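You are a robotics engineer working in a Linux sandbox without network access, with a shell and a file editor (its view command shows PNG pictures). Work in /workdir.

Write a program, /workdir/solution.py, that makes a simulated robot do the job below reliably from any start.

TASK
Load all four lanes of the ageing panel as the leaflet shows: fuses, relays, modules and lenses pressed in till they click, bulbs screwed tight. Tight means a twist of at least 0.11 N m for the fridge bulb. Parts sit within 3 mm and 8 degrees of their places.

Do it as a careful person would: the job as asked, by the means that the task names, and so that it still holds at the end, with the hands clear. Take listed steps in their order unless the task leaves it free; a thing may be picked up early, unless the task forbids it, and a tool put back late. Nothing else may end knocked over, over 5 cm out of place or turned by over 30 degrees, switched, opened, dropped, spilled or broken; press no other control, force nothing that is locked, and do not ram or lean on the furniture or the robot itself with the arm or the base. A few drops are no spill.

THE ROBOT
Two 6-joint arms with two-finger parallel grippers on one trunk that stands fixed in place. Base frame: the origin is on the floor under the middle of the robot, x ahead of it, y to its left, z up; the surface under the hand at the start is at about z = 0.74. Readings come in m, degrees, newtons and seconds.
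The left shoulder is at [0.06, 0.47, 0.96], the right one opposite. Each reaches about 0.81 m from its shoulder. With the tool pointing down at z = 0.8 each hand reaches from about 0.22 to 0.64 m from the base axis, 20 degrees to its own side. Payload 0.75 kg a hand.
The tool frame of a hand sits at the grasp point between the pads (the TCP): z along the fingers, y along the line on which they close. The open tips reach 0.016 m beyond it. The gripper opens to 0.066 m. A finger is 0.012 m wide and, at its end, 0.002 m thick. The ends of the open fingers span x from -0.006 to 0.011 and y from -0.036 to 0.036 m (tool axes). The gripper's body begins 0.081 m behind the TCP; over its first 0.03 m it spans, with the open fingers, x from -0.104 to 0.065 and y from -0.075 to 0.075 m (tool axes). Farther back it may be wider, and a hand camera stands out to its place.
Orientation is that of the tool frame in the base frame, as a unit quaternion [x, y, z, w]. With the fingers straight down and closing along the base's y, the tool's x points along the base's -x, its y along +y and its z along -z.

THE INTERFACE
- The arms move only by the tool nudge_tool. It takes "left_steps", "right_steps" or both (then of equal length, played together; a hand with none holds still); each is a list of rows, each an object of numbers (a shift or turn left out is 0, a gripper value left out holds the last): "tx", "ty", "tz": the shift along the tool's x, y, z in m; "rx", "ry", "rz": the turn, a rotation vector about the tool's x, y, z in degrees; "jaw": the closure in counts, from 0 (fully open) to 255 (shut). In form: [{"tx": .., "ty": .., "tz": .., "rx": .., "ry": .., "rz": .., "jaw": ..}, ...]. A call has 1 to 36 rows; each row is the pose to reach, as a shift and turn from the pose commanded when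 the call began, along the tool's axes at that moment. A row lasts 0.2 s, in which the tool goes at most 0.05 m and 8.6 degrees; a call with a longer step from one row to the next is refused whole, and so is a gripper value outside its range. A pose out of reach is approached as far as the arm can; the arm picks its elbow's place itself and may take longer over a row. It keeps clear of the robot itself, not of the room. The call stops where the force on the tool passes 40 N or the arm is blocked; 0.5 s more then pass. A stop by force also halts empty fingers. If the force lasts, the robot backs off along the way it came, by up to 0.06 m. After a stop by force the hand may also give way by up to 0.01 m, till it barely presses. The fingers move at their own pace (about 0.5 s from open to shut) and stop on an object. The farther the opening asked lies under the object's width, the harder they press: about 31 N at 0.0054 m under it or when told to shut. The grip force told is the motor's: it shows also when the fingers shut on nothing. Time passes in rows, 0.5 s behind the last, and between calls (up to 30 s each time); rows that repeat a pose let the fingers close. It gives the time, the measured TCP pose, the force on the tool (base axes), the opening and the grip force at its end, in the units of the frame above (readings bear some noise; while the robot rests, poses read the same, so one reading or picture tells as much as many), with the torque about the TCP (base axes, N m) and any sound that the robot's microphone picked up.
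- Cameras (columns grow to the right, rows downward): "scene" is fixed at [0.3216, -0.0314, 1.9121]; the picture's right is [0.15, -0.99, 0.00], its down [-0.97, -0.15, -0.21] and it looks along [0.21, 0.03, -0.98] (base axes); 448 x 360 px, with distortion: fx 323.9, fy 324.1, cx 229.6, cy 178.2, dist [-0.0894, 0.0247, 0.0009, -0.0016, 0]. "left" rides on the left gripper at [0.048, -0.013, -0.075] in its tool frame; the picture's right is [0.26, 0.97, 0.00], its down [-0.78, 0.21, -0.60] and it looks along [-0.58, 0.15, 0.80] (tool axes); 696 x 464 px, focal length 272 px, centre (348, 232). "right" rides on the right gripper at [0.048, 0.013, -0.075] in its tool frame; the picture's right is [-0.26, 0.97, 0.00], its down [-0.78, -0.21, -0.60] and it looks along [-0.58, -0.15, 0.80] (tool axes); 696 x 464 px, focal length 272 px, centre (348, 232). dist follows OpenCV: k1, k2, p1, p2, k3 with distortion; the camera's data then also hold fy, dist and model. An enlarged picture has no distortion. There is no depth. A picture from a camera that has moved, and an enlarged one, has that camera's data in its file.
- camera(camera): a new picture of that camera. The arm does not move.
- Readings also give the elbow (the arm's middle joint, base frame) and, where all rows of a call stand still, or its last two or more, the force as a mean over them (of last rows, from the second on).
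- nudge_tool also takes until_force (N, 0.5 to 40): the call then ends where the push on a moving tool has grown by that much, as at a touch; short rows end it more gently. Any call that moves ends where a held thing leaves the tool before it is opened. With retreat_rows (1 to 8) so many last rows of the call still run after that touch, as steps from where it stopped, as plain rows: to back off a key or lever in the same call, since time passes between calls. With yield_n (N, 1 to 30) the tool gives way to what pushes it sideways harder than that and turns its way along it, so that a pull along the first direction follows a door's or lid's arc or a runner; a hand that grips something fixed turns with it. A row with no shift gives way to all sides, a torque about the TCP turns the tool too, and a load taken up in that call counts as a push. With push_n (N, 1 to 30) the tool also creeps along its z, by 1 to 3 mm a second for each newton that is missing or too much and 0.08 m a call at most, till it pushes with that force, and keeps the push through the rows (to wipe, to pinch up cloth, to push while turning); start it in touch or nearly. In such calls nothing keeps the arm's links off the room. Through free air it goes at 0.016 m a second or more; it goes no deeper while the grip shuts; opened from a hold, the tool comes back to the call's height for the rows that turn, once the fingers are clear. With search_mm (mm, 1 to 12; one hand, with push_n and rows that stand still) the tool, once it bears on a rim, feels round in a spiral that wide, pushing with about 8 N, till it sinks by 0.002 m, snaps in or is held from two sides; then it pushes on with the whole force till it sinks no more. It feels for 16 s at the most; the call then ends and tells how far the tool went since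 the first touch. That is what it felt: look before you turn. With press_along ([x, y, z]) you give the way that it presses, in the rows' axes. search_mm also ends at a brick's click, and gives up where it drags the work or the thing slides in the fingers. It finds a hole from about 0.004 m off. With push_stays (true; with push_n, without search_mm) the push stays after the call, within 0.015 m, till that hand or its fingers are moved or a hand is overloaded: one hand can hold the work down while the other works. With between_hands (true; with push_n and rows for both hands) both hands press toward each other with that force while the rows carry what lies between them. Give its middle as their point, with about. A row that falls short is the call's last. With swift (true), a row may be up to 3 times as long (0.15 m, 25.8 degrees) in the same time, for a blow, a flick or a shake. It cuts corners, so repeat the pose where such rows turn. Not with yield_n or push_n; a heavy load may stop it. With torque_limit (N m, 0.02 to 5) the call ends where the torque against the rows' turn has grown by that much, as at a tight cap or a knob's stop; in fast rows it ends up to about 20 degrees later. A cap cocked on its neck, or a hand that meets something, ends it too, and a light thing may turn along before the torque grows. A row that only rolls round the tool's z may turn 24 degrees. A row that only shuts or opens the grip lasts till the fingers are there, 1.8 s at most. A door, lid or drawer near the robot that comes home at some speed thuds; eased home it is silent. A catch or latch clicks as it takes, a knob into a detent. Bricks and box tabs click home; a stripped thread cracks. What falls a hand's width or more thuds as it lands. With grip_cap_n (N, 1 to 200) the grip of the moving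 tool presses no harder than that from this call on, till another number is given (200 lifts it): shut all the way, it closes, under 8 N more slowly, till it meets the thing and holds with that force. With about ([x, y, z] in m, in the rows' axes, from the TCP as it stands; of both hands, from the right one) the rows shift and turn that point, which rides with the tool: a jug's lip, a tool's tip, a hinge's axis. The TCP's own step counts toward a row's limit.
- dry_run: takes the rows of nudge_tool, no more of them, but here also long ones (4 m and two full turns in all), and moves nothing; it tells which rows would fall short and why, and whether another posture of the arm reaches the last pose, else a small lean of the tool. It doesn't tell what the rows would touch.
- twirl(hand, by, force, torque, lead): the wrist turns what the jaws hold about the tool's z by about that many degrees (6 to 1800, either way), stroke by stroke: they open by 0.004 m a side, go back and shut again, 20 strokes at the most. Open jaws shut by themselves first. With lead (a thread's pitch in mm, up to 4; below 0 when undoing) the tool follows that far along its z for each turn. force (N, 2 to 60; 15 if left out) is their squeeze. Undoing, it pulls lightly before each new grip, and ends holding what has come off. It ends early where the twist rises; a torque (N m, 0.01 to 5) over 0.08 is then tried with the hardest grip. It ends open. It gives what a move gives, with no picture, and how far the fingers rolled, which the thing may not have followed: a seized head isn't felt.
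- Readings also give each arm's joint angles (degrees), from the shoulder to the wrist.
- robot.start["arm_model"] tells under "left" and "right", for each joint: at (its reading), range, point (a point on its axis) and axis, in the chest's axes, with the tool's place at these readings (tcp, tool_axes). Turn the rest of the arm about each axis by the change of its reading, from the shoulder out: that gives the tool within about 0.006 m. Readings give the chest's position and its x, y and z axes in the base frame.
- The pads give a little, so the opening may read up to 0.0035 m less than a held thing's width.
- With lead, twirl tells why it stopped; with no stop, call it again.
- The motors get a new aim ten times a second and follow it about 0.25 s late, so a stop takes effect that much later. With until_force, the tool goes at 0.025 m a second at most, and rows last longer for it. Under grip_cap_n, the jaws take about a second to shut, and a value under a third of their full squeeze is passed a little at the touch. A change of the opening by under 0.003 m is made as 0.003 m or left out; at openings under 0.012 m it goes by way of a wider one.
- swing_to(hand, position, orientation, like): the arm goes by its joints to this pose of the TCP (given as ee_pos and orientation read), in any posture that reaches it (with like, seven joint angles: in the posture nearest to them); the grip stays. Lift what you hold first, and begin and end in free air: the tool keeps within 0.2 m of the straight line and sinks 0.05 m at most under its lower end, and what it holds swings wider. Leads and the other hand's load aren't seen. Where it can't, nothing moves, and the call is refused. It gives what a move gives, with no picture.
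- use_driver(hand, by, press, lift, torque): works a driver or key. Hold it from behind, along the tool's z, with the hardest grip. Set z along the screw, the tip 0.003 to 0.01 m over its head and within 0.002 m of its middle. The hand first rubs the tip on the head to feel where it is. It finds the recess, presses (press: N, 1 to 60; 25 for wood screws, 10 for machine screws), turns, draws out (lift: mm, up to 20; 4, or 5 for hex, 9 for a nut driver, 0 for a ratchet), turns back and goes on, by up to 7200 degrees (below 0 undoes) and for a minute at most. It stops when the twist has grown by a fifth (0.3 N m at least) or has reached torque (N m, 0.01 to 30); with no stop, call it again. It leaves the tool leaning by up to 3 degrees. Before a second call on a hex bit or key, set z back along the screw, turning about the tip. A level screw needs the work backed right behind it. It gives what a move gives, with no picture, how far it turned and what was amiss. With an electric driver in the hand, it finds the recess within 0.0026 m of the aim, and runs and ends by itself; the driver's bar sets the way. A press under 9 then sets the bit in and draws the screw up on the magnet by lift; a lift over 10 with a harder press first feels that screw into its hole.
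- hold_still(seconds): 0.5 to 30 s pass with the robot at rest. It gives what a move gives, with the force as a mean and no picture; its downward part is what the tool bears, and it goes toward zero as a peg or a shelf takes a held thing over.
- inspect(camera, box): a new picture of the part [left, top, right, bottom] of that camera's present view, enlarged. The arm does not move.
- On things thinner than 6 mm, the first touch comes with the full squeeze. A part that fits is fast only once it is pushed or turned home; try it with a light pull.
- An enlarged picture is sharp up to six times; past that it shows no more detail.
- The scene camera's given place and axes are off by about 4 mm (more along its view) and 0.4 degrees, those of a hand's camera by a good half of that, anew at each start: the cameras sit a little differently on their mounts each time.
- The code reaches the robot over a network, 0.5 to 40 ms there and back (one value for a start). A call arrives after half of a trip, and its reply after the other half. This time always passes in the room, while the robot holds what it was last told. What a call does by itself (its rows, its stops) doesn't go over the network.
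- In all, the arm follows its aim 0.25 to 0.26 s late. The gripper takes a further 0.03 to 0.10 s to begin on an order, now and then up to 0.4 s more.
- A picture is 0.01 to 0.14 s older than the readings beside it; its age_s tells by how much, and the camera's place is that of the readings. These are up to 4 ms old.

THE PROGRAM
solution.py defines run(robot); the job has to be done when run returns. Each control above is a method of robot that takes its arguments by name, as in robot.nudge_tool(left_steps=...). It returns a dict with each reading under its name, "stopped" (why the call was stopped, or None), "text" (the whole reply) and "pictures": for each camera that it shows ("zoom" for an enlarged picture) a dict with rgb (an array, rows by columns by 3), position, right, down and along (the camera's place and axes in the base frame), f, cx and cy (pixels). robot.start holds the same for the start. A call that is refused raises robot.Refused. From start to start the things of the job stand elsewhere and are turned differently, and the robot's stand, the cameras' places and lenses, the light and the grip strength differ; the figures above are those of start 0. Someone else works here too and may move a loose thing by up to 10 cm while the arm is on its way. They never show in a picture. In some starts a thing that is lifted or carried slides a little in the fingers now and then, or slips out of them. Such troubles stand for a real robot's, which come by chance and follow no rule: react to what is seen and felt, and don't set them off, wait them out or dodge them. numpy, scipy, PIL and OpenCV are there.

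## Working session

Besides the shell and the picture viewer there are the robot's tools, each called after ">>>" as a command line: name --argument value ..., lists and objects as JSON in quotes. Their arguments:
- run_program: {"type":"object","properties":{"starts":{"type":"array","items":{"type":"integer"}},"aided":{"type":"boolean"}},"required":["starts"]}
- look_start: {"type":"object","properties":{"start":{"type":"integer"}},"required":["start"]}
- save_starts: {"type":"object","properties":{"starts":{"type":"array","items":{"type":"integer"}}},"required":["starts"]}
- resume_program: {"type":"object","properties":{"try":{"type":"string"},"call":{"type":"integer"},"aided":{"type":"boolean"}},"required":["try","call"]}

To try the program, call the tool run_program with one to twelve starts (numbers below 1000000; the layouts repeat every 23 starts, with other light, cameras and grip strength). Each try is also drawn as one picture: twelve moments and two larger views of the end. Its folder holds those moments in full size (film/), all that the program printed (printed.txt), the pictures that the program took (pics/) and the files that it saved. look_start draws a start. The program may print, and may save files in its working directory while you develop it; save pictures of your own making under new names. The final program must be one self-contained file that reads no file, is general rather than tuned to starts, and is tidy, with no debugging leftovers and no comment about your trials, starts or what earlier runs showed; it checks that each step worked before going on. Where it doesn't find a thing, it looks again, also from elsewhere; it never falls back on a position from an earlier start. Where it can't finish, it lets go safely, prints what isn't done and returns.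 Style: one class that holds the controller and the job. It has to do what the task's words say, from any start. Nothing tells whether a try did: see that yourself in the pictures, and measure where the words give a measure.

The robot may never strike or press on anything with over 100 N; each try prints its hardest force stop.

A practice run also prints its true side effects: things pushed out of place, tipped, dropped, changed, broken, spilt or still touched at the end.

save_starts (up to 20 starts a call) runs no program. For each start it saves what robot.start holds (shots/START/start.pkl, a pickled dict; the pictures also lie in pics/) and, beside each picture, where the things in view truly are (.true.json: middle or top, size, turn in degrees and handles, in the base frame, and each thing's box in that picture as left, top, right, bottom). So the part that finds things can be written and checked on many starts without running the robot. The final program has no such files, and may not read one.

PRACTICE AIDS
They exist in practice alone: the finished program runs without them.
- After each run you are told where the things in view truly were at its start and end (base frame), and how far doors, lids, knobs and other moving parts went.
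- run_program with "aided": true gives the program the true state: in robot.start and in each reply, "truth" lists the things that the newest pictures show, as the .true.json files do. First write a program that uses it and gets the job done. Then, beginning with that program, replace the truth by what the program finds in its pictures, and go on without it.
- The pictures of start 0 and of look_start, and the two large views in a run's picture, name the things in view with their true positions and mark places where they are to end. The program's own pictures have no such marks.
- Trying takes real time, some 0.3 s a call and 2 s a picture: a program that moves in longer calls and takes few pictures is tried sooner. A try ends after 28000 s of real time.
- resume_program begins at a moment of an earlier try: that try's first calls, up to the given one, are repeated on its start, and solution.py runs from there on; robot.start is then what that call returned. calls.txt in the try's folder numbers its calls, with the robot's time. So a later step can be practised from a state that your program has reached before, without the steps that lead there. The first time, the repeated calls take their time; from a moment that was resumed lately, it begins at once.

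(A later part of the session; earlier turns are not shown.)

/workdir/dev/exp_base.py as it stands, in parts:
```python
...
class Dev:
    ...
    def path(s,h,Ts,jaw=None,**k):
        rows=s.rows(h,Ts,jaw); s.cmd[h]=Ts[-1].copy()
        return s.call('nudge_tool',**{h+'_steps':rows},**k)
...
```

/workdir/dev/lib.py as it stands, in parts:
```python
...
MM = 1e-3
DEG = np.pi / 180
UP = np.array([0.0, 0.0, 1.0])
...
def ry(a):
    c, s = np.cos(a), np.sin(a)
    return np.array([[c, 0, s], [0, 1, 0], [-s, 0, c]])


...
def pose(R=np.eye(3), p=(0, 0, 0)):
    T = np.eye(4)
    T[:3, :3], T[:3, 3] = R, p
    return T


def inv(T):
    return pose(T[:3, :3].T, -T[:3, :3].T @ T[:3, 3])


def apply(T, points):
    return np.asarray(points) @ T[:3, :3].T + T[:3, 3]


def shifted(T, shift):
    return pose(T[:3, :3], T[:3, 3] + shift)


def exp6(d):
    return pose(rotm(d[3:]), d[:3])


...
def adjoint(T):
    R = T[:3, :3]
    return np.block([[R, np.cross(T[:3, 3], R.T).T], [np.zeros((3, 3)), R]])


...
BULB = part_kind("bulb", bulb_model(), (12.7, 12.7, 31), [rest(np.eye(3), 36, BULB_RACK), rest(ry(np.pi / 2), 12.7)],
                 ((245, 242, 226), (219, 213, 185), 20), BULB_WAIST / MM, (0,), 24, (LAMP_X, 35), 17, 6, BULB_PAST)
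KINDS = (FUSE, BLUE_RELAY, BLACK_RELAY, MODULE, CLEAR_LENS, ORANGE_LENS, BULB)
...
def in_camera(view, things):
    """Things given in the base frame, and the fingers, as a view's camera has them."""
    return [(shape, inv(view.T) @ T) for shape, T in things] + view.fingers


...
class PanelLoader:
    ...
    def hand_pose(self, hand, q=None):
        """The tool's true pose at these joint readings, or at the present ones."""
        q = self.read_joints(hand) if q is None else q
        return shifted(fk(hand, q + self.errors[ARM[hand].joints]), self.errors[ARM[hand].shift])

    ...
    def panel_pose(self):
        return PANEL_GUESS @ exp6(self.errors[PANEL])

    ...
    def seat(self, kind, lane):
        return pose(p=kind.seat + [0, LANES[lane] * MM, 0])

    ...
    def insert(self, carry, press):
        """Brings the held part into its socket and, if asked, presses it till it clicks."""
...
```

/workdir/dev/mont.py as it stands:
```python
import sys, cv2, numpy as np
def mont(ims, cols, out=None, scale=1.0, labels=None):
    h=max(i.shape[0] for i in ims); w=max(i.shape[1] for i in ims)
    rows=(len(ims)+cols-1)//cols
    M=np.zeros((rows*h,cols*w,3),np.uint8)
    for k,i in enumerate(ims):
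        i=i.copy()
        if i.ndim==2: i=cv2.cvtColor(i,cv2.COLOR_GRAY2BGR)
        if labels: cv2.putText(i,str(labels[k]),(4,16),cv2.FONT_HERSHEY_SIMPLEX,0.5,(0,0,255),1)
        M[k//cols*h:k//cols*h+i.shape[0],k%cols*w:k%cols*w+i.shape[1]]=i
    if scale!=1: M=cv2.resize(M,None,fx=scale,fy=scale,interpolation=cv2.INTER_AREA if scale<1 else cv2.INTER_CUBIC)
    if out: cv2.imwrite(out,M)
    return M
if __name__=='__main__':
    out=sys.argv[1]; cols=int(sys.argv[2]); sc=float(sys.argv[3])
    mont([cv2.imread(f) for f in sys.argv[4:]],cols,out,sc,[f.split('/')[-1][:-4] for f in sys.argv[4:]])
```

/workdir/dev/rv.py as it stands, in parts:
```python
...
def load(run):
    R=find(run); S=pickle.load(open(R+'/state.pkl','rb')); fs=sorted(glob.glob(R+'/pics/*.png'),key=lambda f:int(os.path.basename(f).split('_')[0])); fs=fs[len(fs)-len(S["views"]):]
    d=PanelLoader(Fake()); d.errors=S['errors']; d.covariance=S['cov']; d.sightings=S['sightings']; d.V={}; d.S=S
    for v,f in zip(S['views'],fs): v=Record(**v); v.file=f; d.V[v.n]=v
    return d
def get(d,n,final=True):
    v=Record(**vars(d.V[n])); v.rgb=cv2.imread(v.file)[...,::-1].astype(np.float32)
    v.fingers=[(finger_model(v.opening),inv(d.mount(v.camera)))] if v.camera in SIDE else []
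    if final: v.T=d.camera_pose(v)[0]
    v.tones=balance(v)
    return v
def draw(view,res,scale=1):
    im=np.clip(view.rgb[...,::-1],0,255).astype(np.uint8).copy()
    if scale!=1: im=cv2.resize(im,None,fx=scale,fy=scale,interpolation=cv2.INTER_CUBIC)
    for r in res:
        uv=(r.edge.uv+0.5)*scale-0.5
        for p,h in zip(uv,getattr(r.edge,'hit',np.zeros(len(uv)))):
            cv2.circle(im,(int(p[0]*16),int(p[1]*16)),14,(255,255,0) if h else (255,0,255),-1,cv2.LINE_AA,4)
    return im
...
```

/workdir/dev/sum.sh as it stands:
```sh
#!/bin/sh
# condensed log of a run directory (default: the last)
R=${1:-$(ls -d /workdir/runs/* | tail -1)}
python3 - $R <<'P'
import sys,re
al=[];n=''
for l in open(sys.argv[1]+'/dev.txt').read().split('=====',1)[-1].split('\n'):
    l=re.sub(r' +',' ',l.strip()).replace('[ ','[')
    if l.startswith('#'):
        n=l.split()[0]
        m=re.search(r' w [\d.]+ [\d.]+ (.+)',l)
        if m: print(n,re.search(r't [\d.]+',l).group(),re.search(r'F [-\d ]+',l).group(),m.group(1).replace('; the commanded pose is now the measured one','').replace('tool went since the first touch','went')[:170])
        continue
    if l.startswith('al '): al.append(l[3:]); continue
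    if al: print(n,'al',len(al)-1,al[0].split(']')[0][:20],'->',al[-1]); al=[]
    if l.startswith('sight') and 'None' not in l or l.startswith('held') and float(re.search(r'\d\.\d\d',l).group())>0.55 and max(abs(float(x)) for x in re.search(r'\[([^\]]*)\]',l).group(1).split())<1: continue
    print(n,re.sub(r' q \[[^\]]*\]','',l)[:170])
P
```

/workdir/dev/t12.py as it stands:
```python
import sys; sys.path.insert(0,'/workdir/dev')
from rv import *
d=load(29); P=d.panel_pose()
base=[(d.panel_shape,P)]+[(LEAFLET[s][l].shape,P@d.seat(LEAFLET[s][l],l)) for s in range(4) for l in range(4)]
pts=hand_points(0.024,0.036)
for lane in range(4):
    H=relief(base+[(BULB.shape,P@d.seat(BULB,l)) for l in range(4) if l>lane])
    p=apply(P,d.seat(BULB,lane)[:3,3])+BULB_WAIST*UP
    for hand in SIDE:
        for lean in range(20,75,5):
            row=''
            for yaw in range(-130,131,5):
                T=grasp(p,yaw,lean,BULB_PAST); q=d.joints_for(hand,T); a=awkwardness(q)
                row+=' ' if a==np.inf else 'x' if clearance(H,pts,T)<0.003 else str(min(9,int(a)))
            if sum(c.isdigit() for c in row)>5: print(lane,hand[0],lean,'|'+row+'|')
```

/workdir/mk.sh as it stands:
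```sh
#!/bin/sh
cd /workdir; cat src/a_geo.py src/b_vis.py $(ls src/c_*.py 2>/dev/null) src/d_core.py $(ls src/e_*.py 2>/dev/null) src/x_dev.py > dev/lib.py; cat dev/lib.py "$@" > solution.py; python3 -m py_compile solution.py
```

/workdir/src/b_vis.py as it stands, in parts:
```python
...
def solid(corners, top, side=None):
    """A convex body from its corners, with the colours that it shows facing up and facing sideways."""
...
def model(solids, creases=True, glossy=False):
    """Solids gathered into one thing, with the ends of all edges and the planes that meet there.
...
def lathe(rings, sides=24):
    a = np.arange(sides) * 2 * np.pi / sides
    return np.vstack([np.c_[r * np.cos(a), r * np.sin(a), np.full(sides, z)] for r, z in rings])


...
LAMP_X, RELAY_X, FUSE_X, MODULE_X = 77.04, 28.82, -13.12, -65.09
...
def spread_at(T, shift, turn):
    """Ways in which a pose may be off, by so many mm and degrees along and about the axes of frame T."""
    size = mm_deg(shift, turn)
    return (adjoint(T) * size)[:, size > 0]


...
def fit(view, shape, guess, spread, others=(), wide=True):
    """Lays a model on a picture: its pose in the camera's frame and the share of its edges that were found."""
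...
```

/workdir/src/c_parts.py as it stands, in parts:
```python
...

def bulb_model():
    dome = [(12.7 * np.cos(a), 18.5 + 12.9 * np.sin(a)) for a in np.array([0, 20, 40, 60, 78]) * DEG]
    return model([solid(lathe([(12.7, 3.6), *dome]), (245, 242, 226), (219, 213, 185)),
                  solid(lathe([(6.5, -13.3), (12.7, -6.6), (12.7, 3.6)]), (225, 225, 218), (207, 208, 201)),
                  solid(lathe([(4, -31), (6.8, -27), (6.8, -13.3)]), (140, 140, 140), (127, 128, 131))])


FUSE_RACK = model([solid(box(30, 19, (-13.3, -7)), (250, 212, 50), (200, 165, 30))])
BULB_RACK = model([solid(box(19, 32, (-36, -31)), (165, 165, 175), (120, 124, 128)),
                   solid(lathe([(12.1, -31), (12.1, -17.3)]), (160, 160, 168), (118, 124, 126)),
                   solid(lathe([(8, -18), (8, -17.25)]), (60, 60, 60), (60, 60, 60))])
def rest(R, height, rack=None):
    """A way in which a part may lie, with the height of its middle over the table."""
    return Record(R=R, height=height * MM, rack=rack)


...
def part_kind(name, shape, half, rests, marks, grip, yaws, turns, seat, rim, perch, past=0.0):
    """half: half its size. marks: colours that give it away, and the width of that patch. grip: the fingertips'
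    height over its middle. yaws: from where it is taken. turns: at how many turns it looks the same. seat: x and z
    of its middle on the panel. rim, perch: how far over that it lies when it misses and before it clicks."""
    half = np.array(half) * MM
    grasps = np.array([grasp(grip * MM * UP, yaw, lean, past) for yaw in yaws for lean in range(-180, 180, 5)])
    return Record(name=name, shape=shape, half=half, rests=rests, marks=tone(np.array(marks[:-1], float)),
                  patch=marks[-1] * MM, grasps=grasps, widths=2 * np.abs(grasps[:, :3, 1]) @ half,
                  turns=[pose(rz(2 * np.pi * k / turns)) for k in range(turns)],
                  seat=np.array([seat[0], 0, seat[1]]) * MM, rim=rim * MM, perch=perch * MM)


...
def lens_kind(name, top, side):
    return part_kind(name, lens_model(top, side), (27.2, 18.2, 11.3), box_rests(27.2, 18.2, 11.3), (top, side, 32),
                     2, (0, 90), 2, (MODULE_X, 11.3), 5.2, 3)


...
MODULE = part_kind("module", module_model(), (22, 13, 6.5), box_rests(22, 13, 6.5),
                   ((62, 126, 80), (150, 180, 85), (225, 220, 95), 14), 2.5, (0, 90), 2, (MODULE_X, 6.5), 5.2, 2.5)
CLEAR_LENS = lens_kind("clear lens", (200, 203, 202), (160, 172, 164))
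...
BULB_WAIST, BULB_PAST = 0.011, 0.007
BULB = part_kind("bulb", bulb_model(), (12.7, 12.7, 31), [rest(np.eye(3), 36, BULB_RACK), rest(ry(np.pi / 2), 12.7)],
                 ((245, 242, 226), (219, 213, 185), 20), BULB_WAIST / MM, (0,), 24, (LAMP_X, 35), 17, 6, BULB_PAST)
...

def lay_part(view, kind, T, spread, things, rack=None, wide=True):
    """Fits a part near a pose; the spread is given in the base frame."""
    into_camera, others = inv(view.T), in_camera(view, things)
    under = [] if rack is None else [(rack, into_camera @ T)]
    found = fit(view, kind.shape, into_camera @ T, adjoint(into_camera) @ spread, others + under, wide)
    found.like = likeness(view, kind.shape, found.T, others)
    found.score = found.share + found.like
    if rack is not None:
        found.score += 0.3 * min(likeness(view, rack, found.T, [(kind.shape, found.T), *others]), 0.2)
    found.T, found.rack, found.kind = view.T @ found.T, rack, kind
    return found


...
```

View /workdir/v/a.png

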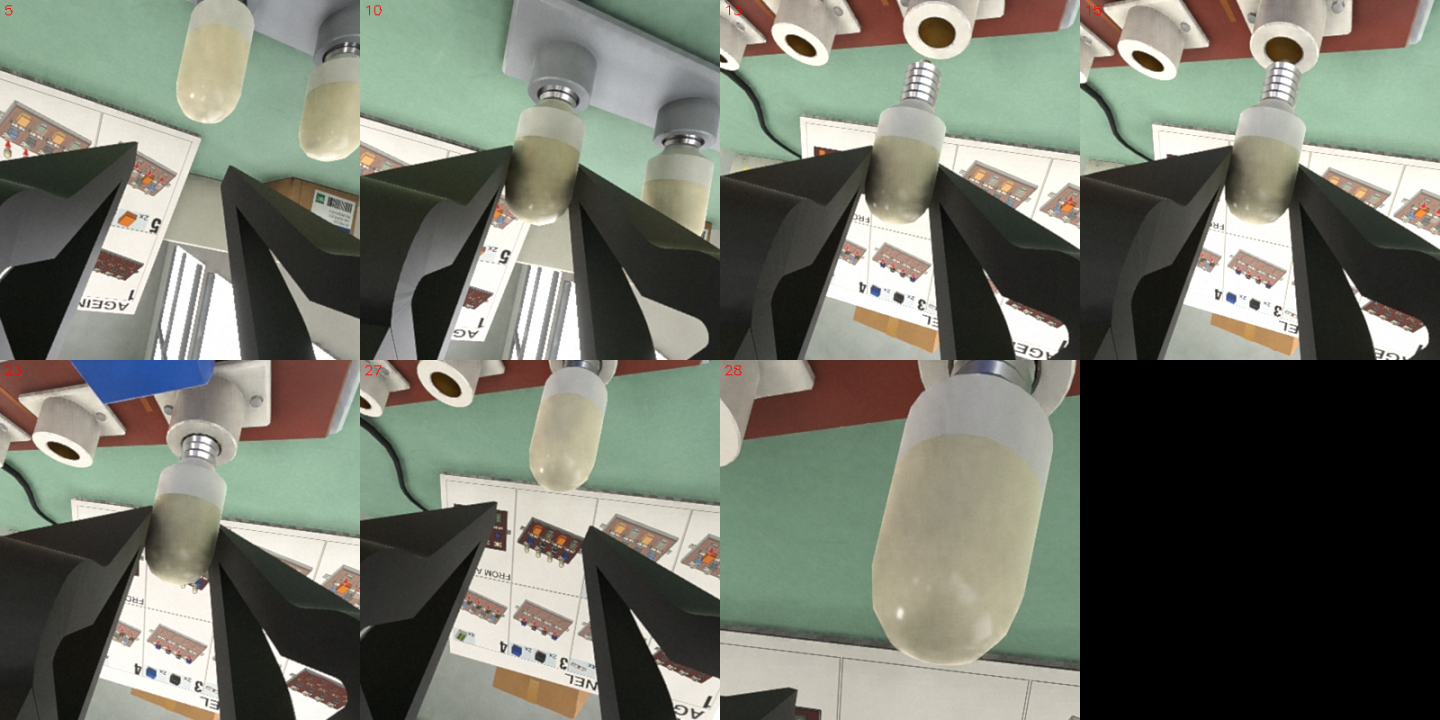

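```bash
cd /workdir && cat > dev/t14.py <<'E'
import sys; sys.path.insert(0,'/workdir/dev')
from rv import *
def bulb(g,p,glossy):
    dome = [(12.6 * np.cos(a), 18.6 + 12.9 * np.sin(a)) for a in np.array([0, 20, 40, 60, 78]) * DEG]
    return model([solid(lathe([(12.6, 3.6), *dome]), g, g),
                  solid(lathe([(6.5, -13.3), (12.6, -6.6), (12.6, 3.6)]), p, p),
                  solid(lathe([(4, -31), (6.8, -27), (6.8, -13.3)]), (140, 140, 140), (127, 128, 131))],glossy=glossy)
d=load('31'); rng=np.random.default_rng(1); ims=[]
parts=[(KINDS[p['kind']].shape,p['T']) for p in d.S['parts'] if p['socket'] is not None and p['kind']!=6]
for name,M in (('old',BULB.shape),('dark',bulb((130,126,100),(170,170,170),False)),('glossy',bulb((130,126,100),(170,170,170),True))):
  for n,p in ((10,[651.3,153.5,777.3]),(13,[608.6,1.5,830.2]),(15,[610.4,3.8,821.6]),(23,[609.5,2.5,807.1])):
    v=get(d,n); at=d.hand_pose('left',v.q); T0=pose(p=np.array(p)*MM); out=[]
    for k in range(8):
        F=pose(at[:3,:3],T0[:3,3]); T=exp6(spread_at(F,(2.5,0.3,2.5),(0.5,5,0.5))@rng.normal(size=6))@T0
        sp=spread_at(pose(at[:3,:3],T[:3,3]),(2.5,0.4,2.5),(0.8,6,0.8))
        f=fit(v,M,inv(v.T)@T,adjoint(inv(v.T))@sp,in_camera(v,[(d.panel_shape,d.panel_pose())]+parts)); G=v.T@f.T
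        out.append(np.r_[f.share,(apply(G,[0,0,-0.031])-apply(T0,[0,0,-0.031]))*1e3,G[:2,2]/DEG])
    out=np.array(out); print(name,n,np.median(out,0).round(2),out.std(0).round(2))
    if name=='glossy': ims.append(draw(v,[f],2)[60:560,550:860])
mont(ims,4,'/workdir/v/a.png',1)
E
python3 dev/t14.py
```

```text
old 10 [ 0.36  1.19  0.42  0.66 -1.39 -0.96] [0.04 5.74 0.48 1.2  9.82 0.52]
old 13 [ 0.39  0.5  -0.39 -0.01 -0.27  0.86] [0.04 2.14 0.98 3.59 4.94 1.98]
old 15 [ 0.39 -1.2   0.67  0.2   2.01 -0.9 ] [ 0.1  10.26  4.68  6.17  7.62  2.96]
old 23 [ 0.59  0.99 -0.04  0.08 -1.68  0.06] [0.06 1.15 0.62 4.98 1.96 1.11]
dark 10 [ 0.46  2.46  0.04 -0.65 -1.5   0.14] [0.06 6.02 0.4  1.16 7.33 0.72]
dark 13 [ 0.72  0.13 -0.3   0.39 -0.47  1.02] [0.09 2.29 1.48 0.07 2.02 1.49]
dark 15 [ 0.72  0.02  0.    0.37 -0.37  0.38] [0.03 0.34 0.15 0.05 0.35 0.16]
dark 23 [ 0.76  1.06 -0.21 -0.15 -1.13  0.21] [0.16 2.47 0.8  4.5  2.85 0.99]
glossy 10 [ 0.79  2.03  0.27 -0.42 -1.56 -0.17] [0.07 2.32 0.2  0.29 2.89 0.25]
glossy 13 [ 0.9   0.35 -0.2   0.34 -0.59  0.85] [0.18 2.85 1.54 3.28 2.9  1.68]
glossy 15 [ 0.88  0.37 -0.02  0.33 -0.69  0.39] [0.19 3.96 1.39 6.69 1.35 0.66]
glossy 23 [ 0.92  0.64 -0.11 -0.16 -0.67  0.19] [0.01 0.08 0.04 0.01 0.07 0.04]
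```

View /workdir/v/a.png

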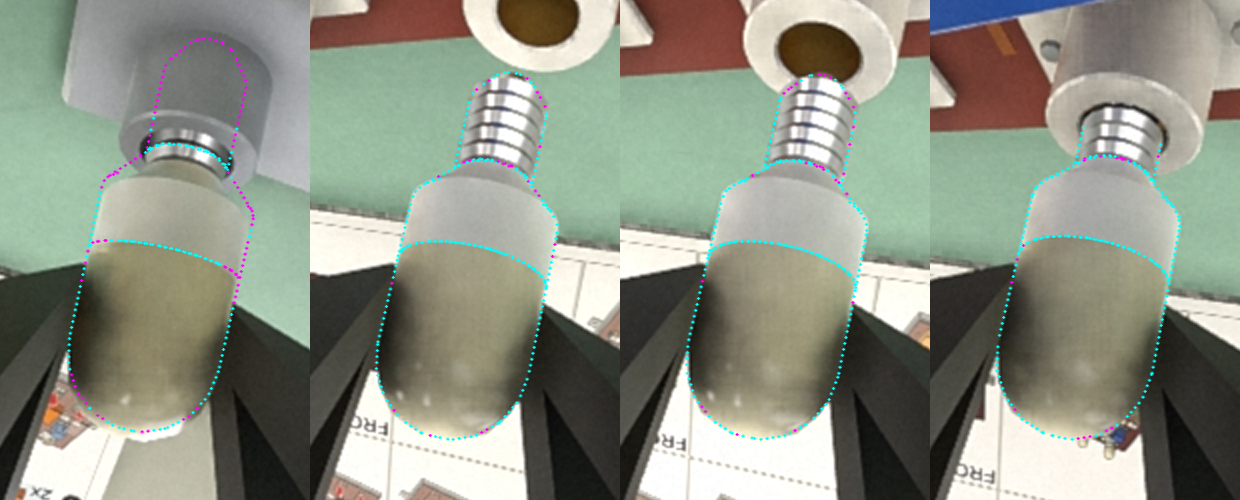

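```bash
cd /workdir && python3 - <<'E'
s=open('src/c_parts.py').read()
old=s[s.index('def bulb_model'):s.index('FUSE_RACK =')]
new='''def bulb_model(top, glass, collar, glossy=False):
    dome = [(12.6 * np.cos(a), 18.6 + 12.9 * np.sin(a)) for a in np.array([0, 20, 40, 60, 78]) * DEG]
    return model([solid(lathe([(12.6, 3.6), *dome]), top, glass),
                  solid(lathe([(11.3, -6.8), (12.6, -5.2), (12.6, 3.6)]), collar, collar),
                  solid(lathe([(6.6, -13.3), (10.2, -6.8)]), collar, collar),
                  solid(lathe([(4, -31), (6.6, -27.5), (6.6, -13.3)]), (140, 140, 140), (127, 128, 131))], glossy=glossy)


'''
s=s.replace(old,new)
old=s[s.index('BULB = part_kind'):s.index('KINDS =')]
new='''BULB = part_kind("bulb", bulb_model((245, 242, 226), (219, 213, 185), (210, 211, 204)), (12.7, 12.7, 31),
                 [rest(np.eye(3), 36, BULB_RACK), rest(ry(np.pi / 2), 12.7)], ((245, 242, 226), (219, 213, 185), 20),
                 BULB_WAIST / MM, (0,), 24, (LAMP_X, 34.7), 17.4, 8.3, BULB_PAST)
BULB.gripped = bulb_model((130, 126, 100), (130, 126, 100), (170, 170, 170), glossy=True)
'''
s=s.replace(old,new)
s=s.replace("return Record(name=name, shape=shape, half=half","return Record(name=name, shape=shape, gripped=shape, half=half")
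s=s.replace('''def lay_part(view, kind, T, spread, things, rack=None, wide=True):''','''def lay_part(view, kind, T, spread, things, rack=None, gripped=False, wide=True):''')
s=s.replace('''    found = fit(view, kind.shape, into_camera @ T, adjoint(into_camera) @ spread, others + under, wide)
''','''    shape = kind.gripped if gripped else kind.shape
    found = fit(view, shape, into_camera @ T, adjoint(into_camera) @ spread, others + under, wide)
''')
s=s.replace('''2, (0, 90), 2, (MODULE_X, 11.3), 5.2, 3)''','''2, (0, 90, 180, 270), 1, (MODULE_X, 11.3), 5.2, 3)''')
s=s.replace('''14), 2.5, (0, 90), 2, (MODULE_X, 6.5), 5.2, 2.5)''','''14), 2.5, (0, 90, 180, 270), 1,
                   (MODULE_X, 6.5), 5.2, 2.5)''')
open('src/c_parts.py','w').write(s)
E
./mk.sh; cat > dev/t13.py <<'E'
import sys; sys.path.insert(0,'/workdir/dev')
from rv import *
d=load('34'); parts=[(KINDS[p['kind']].shape,p['T']) for p in d.S['parts'] if p['socket'] is not None and p['kind']!=6]; z=0.0083; out=[]
for n in d.V:
    v=get(d,n); P=inv(v.T)@d.panel_pose()
    f=fit(v,d.panel_shape,P,spread_at(P@pose(p=apply(inv(P),[0,0,0.1])),0.7,0.2),in_camera(v,parts))
    v.T=d.panel_pose()@inv(f.T); S=d.panel_pose()@d.seat(BULB,0); T=shifted(S,z*UP)
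    g=lay_part(v,BULB,T,spread_at(T,(0.3,0.3,1),(0.7,0.7,0)),[(d.panel_shape,d.panel_pose())]+parts,gripped=True,wide=False)
    z=(g.T-S)[2,3]; out.append('%.2f(%.2f)'%(z*1e3,g.share))
print(' '.join(out))
E
python3 dev/t13.py; sed -i 's/d=load(29)/d=load(34)/' dev/t12.py; python3 dev/t12.py; time python3 dev/det3.py 0 | tail -20
```

```text
8.08(0.86) 7.77(0.84) 7.43(0.84) 7.09(0.85) 6.25(0.80) 6.40(0.86) 5.94(0.80) 5.67(0.80) 5.20(0.84) 4.97(0.82) 4.53(0.83) 4.05(0.85) 3.74(0.83) 3.47(0.83) 2.92(0.80) 2.73(0.84) 2.42(0.78) 2.04(0.84) 1.62(0.81) 1.13(0.80) 0.84(0.79) 0.37(0.82) 0.19(0.84) -0.20(0.80) 0.07(0.79) -0.42(0.79) -0.28(0.81) -0.13(0.83) -0.42(0.80) -0.43(0.84) -0.29(0.76) -0.13(0.79) -0.10(0.84) -0.29(0.81) -0.03(0.79) -0.13(0.80) -0.06(0.78) 0.02(0.79) -0.11(0.80) 0.15(0.87)
0 l 45 |              422222234                              |
0 l 50 |             31111111123                             |
0 l 55 |            310013 21011                             |
0 l 60 |            10012   20012                            |
0 l 65 |            100026 520001                            |
0 l 70 |            100136 631xx                             |
1 r 30 |                            54332222334              |
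1 r 35 |                          532111100111224            |
1 r 40 |                         421100000xxx00123           |
1 r 45 |                         210000000xxxxxxxx3          |
1 r 50 |                        310000012  xxxxxxxx          |
1 r 55 |                        21000002   xxxxxxxx          |
1 r 60 |                        200000025 xxxxxxxxx          |
1 r 65 |                        100000136 xxxxxxxxx          |
2 r 20 |                        64332222222222345            |
2 r 25 |                      542211000000000111234          |
2 r 30 |                     53210000000000000001124         |
2 r 35 |                     321000000000000000000124        |
2 r 40 |                    42100000000000xxx00000013        |
2 r 45 |                    31000000001222xxxxxxxxx12        |
2 r 50 |                    31000000002    xxxxxxxx02        |
2 r 55 |                    210000000025  xxxxxxxxx01        |
2 r 60 |                     00000000136 7xxxxxxxxx01        |
2 r 65 |                     10000011246 7xxxxxxxxx01        |
3 r 20 |                 432110000000000000000000112346      |
3 r 25 |                5321100000000000000000000001235      |
3 r 30 |                5311000000000000000000000000124      |
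3 r 35 |                4210000000000000000000000000124      |
3 r 40 |                4210000000000011110000000000013      |
3 r 45 |                42000000000012   21000000000013      |
3 r 50 |                 2000000000012   31000000000013      |
3 r 55 |                 20000000000136 73100000000001       |
3 r 60 |                 20000000011247 74210000000001       |
3 r 65 |                  000000011235   5321100000002       |
3 r 70 |                  xxxxxxxxxxxx   643211000000        |
start101 16 19 low [(1.16, 'chip module'), (1.23, 'chip module'), (1.24, 'banded fuse'), (1.26, 'banded fuse'), (1.26, 'chip module'), (1.31, 'blue relay')] 
    false []
start103 18 18 low [(1.26, 'blue relay'), (1.29, 'chip module'), (1.34, 'banded fuse'), (1.34, 'black relay'), (1.37, 'banded fuse'), (1.39, 'banded fuse')] 
    false []
start105 16 18 low [(0.0, 'chip module'), (1.21, 'banded fuse'), (1.29, 'banded fuse'), (1.29, 'banded fuse'), (1.3, 'black relay'), (1.35, 'banded fuse')] 
    false [(0.95, 'black relay', [0.32, -0.44]), (0.93, 'black relay', [0.32, -0.44])]
_start32 16 18 low [(1.07, 'banded fuse'), (1.13, 'black relay'), (1.14, 'chip module'), (1.16, 'chip module'), (1.23, 'banded fuse'), (1.24, 'chip module')] 
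    false []
real	1m13.259s
user	1m4.226s
sys	0m9.633s
```

```bash
cd /workdir && grep -hE 'snap|click|thud|crack|sound' runs/*/dev.txt | sed 's/.* w [0-9.]* [0-9.]* //' | sort | uniq -c | sort -rn | head; dev/sum.sh runs/029_start0 | cut -c1-170 | sed -n 1,140p; python3 -c "
import pickle; s=pickle.load(open('shots/0/start.pkl','rb')); print(list(s.keys()))"
```

```text
      7 heard: snap
      2    clicked False
      1 the right tool went since the first touch: [-0.0003, -0.0033, -0.0058] / heard: snap / stopped in row 3 (right hand): it sank and bears again, or is held from two sides; the commanded pose is now the measured one
      1 the left tool went since the first touch: [-0.0008, 0.0009, -0.0056] / heard: snap / stopped in row 3 (left hand): it sank and bears again, or is held from two sides; the commanded pose is now the measured one
 fuse 2
 PLAN fuse left cost 13.8 from [0.578 0.129 0.753] yaw 11 lean 40 to 0 [0.518 0.003 0.781] yaw -90 lean 40
#60 find fuse 0.81 0.43 [-0.81 1.06 0.77 -0. 0. 0.32] at [577.4 130.1 754.1] [([0.579, 0.133, 0.753], 12.0, 9)]
#66 al 3 [-0.48 0.36 -3.7 -0. -> [1.13 -1.39 0.24 -0.05 -0.8 -0.21]
#76 al 3 [1.17 -1.21 5.68 -0. -> [-0.23 0.15 2.55 -0.56 0.84 0.27]
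#76 held fuse 0.69 0.01 [0.25 -1.08 -0.46 -0.37 -0.19 -0.37] at [518.9 1.5 781.2] [([0.521, 0.005, 0.781], -90.0, 9)]
#76 off [-0.25 1.28 6.11 -0.24 1.2 -0.88]
#80 PLAN fuse right cost 3.7 from [0.519 0.002 0.782] yaw 89 lean 35 to 2 [0.518 -0.137 0.775] yaw 90 lean 35
#82 find fuse 0.71 0.34 [0.14 1.54 0.47 0. 0.04 1.05] at [519. 3.5 782. ] [([0.521, 0.006, 0.782], -90.0, 9)]
#87 al 2 [1.39 -0.71 -1.81 0. -> [-0.68 0.43 -0.09 0.39 0.43 0.39]
#98 al 4 [-0.27 1.63 4.51 0.6 -> [-0.18 0.57 4.59 0.71 0.03 -0.05]
#98 held fuse 0.63 -0.02 [0.14 1.03 -0.36 0.63 0.08 -0.1 ] at [518.8 -135.3 781.3] [([0.521, -0.133, 0.781], -90.0, 8)]
#98 off [-0.12 1.73 6.39 0.1 0. 0.17]
#104 al 1 [0.39 -1.63 1.16 0.1 -> [-0.22 -0.26 3.27 0.16 -0.23 -0.18]
#104 off [-0.1 0.39 6.52 0.2 0.31 0.3 ]
#106 t 169.1 F -2 0 16  heard: snap
#106 pressed 12 [-0.16 -0.2 -6.72 -0.77 -0.23 0.52]
#109 home fuse 0.78 0.28 [-0.1 -0.32 0.55 -0.16 -0.49 0.14] at [518.6 -137.7 775.3] [([0.521, -0.135, 0.775], -90.0, 9)]
#109 ===== fuse 0
#109 PLAN fuse left cost 3.9 from [0.564 0.19 0.753] yaw 11 lean 35 to 0 [0.519 0.003 0.775] yaw -90 lean 35
#112 find fuse 0.77 0.40 [1.66 -0.67 0.96 -0. -0. 0.28] at [565.7 189. 754.3] [([0.567, 0.193, 0.753], 12.0, 9)]
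#118 al 3 [-0.73 2.07 -5.56 0. -> [-0.61 0.85 0.67 -0.29 0.25 0.65]
#131 al 6 [0.64 -2.55 6.17 -0. -> [0.57 0. 4.44 -0.29 0.31 -0.23]
#131 off [-0.06 0.53 6.17 -0.29 0.59 -0.15]
#133 t 209.1 F -2 1 16  heard: snap
#133 pressed 12 [0.12 0.32 -5.42 0.52 -0.62 -0.3 ]
#136 home fuse 0.81 0.29 [0.05 0.1 0.14 -0.34 -0.16 0.02] at [518.7 2.8 775.3] [([0.521, 0.005, 0.775], -90.0, 7)]
#136 ===== black relay 2
#136 PLAN black relay right cost 2.3 from [0.349 0.019 0.758] yaw 56 lean 25 to 2 [0.561 -0.137 0.782] yaw 90 lean 25
#139 find black relay 0.62 0.52 [3.6 2.04 -2.92 -0. 0. -0.33] at [353. 21.3 755.1] [([0.352, 0.02, 0.758], -123.0, 0)]
#143 al 1 [1.2 1.23 -0.14 0.38 -> [0.44 -0.21 0.06 0.07 0.15 0.11]
#143 held black relay 0.64 0.45 [0.51 -1.03 2.54 -3.11 3.74 -0.74] at [353.4 20.3 757.6] [([0.353, 0.019, 0.758], -125.0, 1)]
#146 held black relay 0.54 0.32 [-0.88 -2.69 2.75 2.95 0.13 0.95] at [560. -141.4 808.9] [([0.562, -0.14, 0.809], -90.0, 5)]
#148 held black relay 0.53 0.29 [0.1 -0.18 0.19 0.2 -0.12 0.17] at [561.9 -139. 796.3] [([0.564, -0.138, 0.797], -91.0, 3)]
#153 al 3 [-0.18 2.41 4.96 0.3 -> [-0.17 -0.27 4.7 0.51 0.34 0.26]
#153 held black relay 0.51 0.11 [0.09 0.18 -0.17 -0.13 -0.31 0.22] at [560.4 -136.8 788.7] [([0.562, -0.135, 0.789], -91.0, 2)]
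#153 off [-0.05 0.84 6.51 -0.81 -0.59 -0.15]
#155 pressed 12 [0.07 0.39 -3.44 -0.35 -0.4 0.31]
#156 t 248.0 F -7 -2 24  heard: snap
#156 pressed 20 [-0.18 0.82 -7.2 -1.02 -0.82 0.78]
#159 home black relay 0.55 0.40 [-0.77 1.3 -1.62 -2.91 1.06 -0.18] at [559.6 -136.6 780.7] [([0.562, -0.135, 0.782], -91.0, 3)]
#159 ===== blue relay 0
#159 PLAN blue relay left cost 12.1 from [0.469 0.198 0.758] yaw -19 lean 50 to 0 [0.56 0.003 0.782] yaw -0 lean 50
#162 find blue relay 0.73 0.54 [2.33 -2.54 0.62 -0. -0. -1.04] at [471.7 195.8 758.6] [([0.471, 0.199, 0.758], -109.0, 0)]
#166 al 1 [-1.01 1.21 -1.63 -0 -> [-1.03 0.58 -0.71 0.07 -0.31 0.07]
#174 al 1 [1.91 0.95 5.93 0.23 -> [0.36 -0.19 5.06 0.61 -0.34 -0.04]
#174 off [-0.56 -0.38 8.27 -0.75 0.21 0.2 ]
#176 pressed 12 [0.68 0.79 -3.5 -0.62 0.75 0.23]
#177 pressed 20 [0.15 1. -5.88 -1.91 1.86 0.78]
#178 t 287.6 F 2 5 32  heard: snap
#178 pressed 27 [-0.51 1.4 -8. -2.47 2.73 1.15]
#181 home blue relay 0.80 0.38 [-1.03 0.32 1.27 -3.59 -5.05 0.14] at [560.7 2.6 782.9] [([0.562, 0.006, 0.783], -89.0, 4)]
#181 ===== module 2
#181 PLAN none
#181 ===== module 0
#181 PLAN none
#181 ===== clear lens 2
#181 PLAN clear lens right cost 2.4 from [0.578 -0.34 0.751] yaw 4 lean 15 to 2 [0.467 -0.137 0.775] yaw -0 lean 15
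#185 find clear lens 1.00 0.61 [1.64 0.67 0.28 -0. -0. -0.69] at [579.7 -339.8 751.6] [([0.584, -0.338, 0.751], -86.0, 0)]
#190 al 2 [-1.04 1.09 -2.17 0. -> [0.14 0.54 0.82 0.27 -0.1 0.25]
#190 held clear lens 0.98 0.53 [0.69 0.28 -0.16 -0.16 1.16 0.08] at [580.4 -339.6 751.4] [([0.584, -0.338, 0.752], -86.0, 0)]
#193 held clear lens 0.97 0.62 [-1. 0.13 0.43 0.12 -1.16 0.25] at [463.9 -135. 793.3] [([0.468, -0.134, 0.791], -90.0, 1)]
#203 al 6 [1.14 0.03 3.82 0.7  -> [-1.63 -1.11 5.08 0.46 -0.18 0.19]
#203 held clear lens 0.65 0.08 [1.19 -0.03 -0.16 0.07 0.96 -0.21] at [469. -134.5 782.4] [([0.472, -0.134, 0.78], -90.0, 0)]
#203 off [2.63 1.7 6.32 -0.5 1.22 -0.29]
#206 held clear lens 0.92 0.08 [-1.76 0.04 -0.14 0.01 -0.47 0.13] at [468. -134.4 785.5] [([0.473, -0.133, 0.784], -90.0, 0)]
#209 al 1 [-0.5 -1.06 4.3 0.61 -> [0.13 -0.27 1.92 0.66 -0.72 -0.42]
#209 off [1.07 1.01 6.41 -0.84 0.81 0.44]
#217 al 3 [-0.64 -1.7 3.95 0.3 -> [-0.46 -0.84 4.82 0.66 -0.71 0.08]
#217 off [1.05 0.74 6.29 -0.76 1.16 -0.15]
#224 al 2 [-0.91 -0.24 3.06 0. -> [-0.66 -0.15 4.25 0.78 -0.97 0.06]
#224 off [0.67 0.28 6.17 -0.5 1.11 -0.07]
#226 t 346.2 F -4 -6 18  heard: snap
#226 pressed 12 [-1.75 0.18 -5.45 -0.07 0.47 -0.36]
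#229 home clear lens 1.00 0.58 [-1.35 0.4 2.29 -0.1 0.01 -0.41] at [464.9 -136.4 778. ] [([0.469, -0.135, 0.776], -90.0, 0)]
#229 ===== clear lens 0
#229 PLAN clear lens right cost 4.5 from [0.582 -0.447 0.751] yaw 89 lean 30 to 0 [0.467 0.003 0.776] yaw 90 lean 30
#231 find clear lens 1.00 0.54 [0.95 -0.49 -0.86 -0. -0. -0.74] at [583.2 -447.1 750.4] [([0.587, -0.444, 0.751], -91.0, 0)]
#235 al 1 [2.01 0.72 -0.24 0.2 -> [0.1 0.48 -0.32 0.3 -0.14 -0.14]
#235 held clear lens 1.00 0.55 [-0.27 0.27 0.15 -1.23 -0.21 -0.22] at [583.6 -446.8 750.6] [([0.588, -0.444, 0.752], -91.0, 0)]
#238 held clear lens 0.92 0.48 [0.01 -1.29 0.39 0.69 0.74 0.37] at [464.9 2.9 796.6] [([0.467, 0.006, 0.794], -90.0, 1)]
#244 al 2 [-0.28 1.87 5.52 0.6 -> [0.03 -0.47 5.77 0.63 0.44 0.18]
#244 held clear lens 0.71 0.51 [-0.08 1.13 -0.28 -1.11 -0.28 -0.4 ] at [467.6 6.1 782.6] [([0.47, 0.008, 0.781], -90.0, 1)]
#244 off [0.6 2.36 6.31 -1.5 -0.7 -0.82]
#247 held clear lens 0.71 0.52 [0.06 -1.37 0.32 1.25 0.37 0.5 ] at [467.9 3.8 783.9] [([0.47, 0.007, 0.782], -90.0, 1)]
#249 al 0 [-0.44 0.22 2.46 0.6 -> [-0.44 0.22 2.46 0.62 0.14 0.44]
#249 off [0.73 0.13 6.56 -0.63 0.06 -0.86]
#251 pressed 12 [0.42 0.17 -0.42 -0.08 -0.03 -0.18]
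#252 pressed 20 [0.51 0.21 -0.8 -0.51 -0.47 -0.04]
#253 pressed 27 [-0.03 0.32 -1.75 -0.78 -0.8 0.29]
#254 pressed 33 [0.18 -0.01 -3.25 -1.46 -1.42 0.79]
#256 held clear lens 0.92 0.52 [-0.26 0.71 3.02 1.71 1.43 -0.95] at [470.4 4.6 787.3] [([0.473, 0.008, 0.785], -90.0, 0)]
#260 al 2 [-2.25 0.16 5.8 0.84 -> [-0.75 -0.12 6.64 0.89 -0.37 0.19]
#260 off [0.63 0.38 6.3 -0.72 0.73 0.2 ]
#262 pressed 12 [-0.04 0.26 -0.14 -0.1 -0.25 0.02]
#263 pressed 20 [-0.14 0.33 -0.31 -0.59 -0.36 -0.17]
#264 pressed 27 [-0.38 0.48 -0.64 -0.69 -0.61 -0.16]
#265 pressed 33 [-0.45 0.46 -1.81 -1.13 -0.92 0.1 ]
#267 held clear lens 0.84 0.53 [-0.05 0.48 1.76 1.39 0.37 -0.16] at [470. 4.5 785.4] [([0.472, 0.008, 0.783], -90.0, 0)]
#270 al 1 [-2.15 -0.02 3.88 0. -> [-0.53 -0.22 6.5 1. -0.57 -0.2 ]
#270 off [0.87 0.82 6.22 -0.58 0.47 0.6 ]
#276 al 1 [-1.64 -0.31 4.84 1. -> [-0.48 -0.2 3.86 1.11 -0.8 -0.42]
#276 off [1.14 0.69 6.23 -0.91 0.71 0.53]
#283 al 2 [-1.24 0.78 2.11 1.4 -> [0.17 -0.31 3.93 1.14 -0.88 -0.22]
#283 off [-0.35 0.74 6.23 -1.24 0.89 0.35]
#285 pressed 12 [0.05 0.51 -2.46 -0.26 -0.18 -0.3 ]
#286 pressed 20 [0.06 0.48 -2.68 -0.35 -0.22 -0.47]
#287 t 423.3 F -10 -7 30  heard: snap
#287 pressed 27 [-0.64 -1.73 -7.36 -1.26 -0.13 -0.46]
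#290 home clear lens 0.99 0.53 [-0.3 -1.42 1.7 -0.52 0.29 0.08] at [466.9 2.1 778.1] [([0.469, 0.005, 0.776], -90.0, 0)]
#290 
['stopped', 'text', 'time', 'left_ee_pos', 'left_orientation', 'left_force', 'left_moment', 'left_grip_width', 'left_grip_force', 'left_joint angles', 'left_elbow', 'right_ee_pos', 'right_orientation', 'right_force', 'right_moment', 'right_grip_width', 'right_grip_force', 'right_joint angles', 'right_elbow', 'chest position', 'chest axes', 'pictures', 'arm_model']
```

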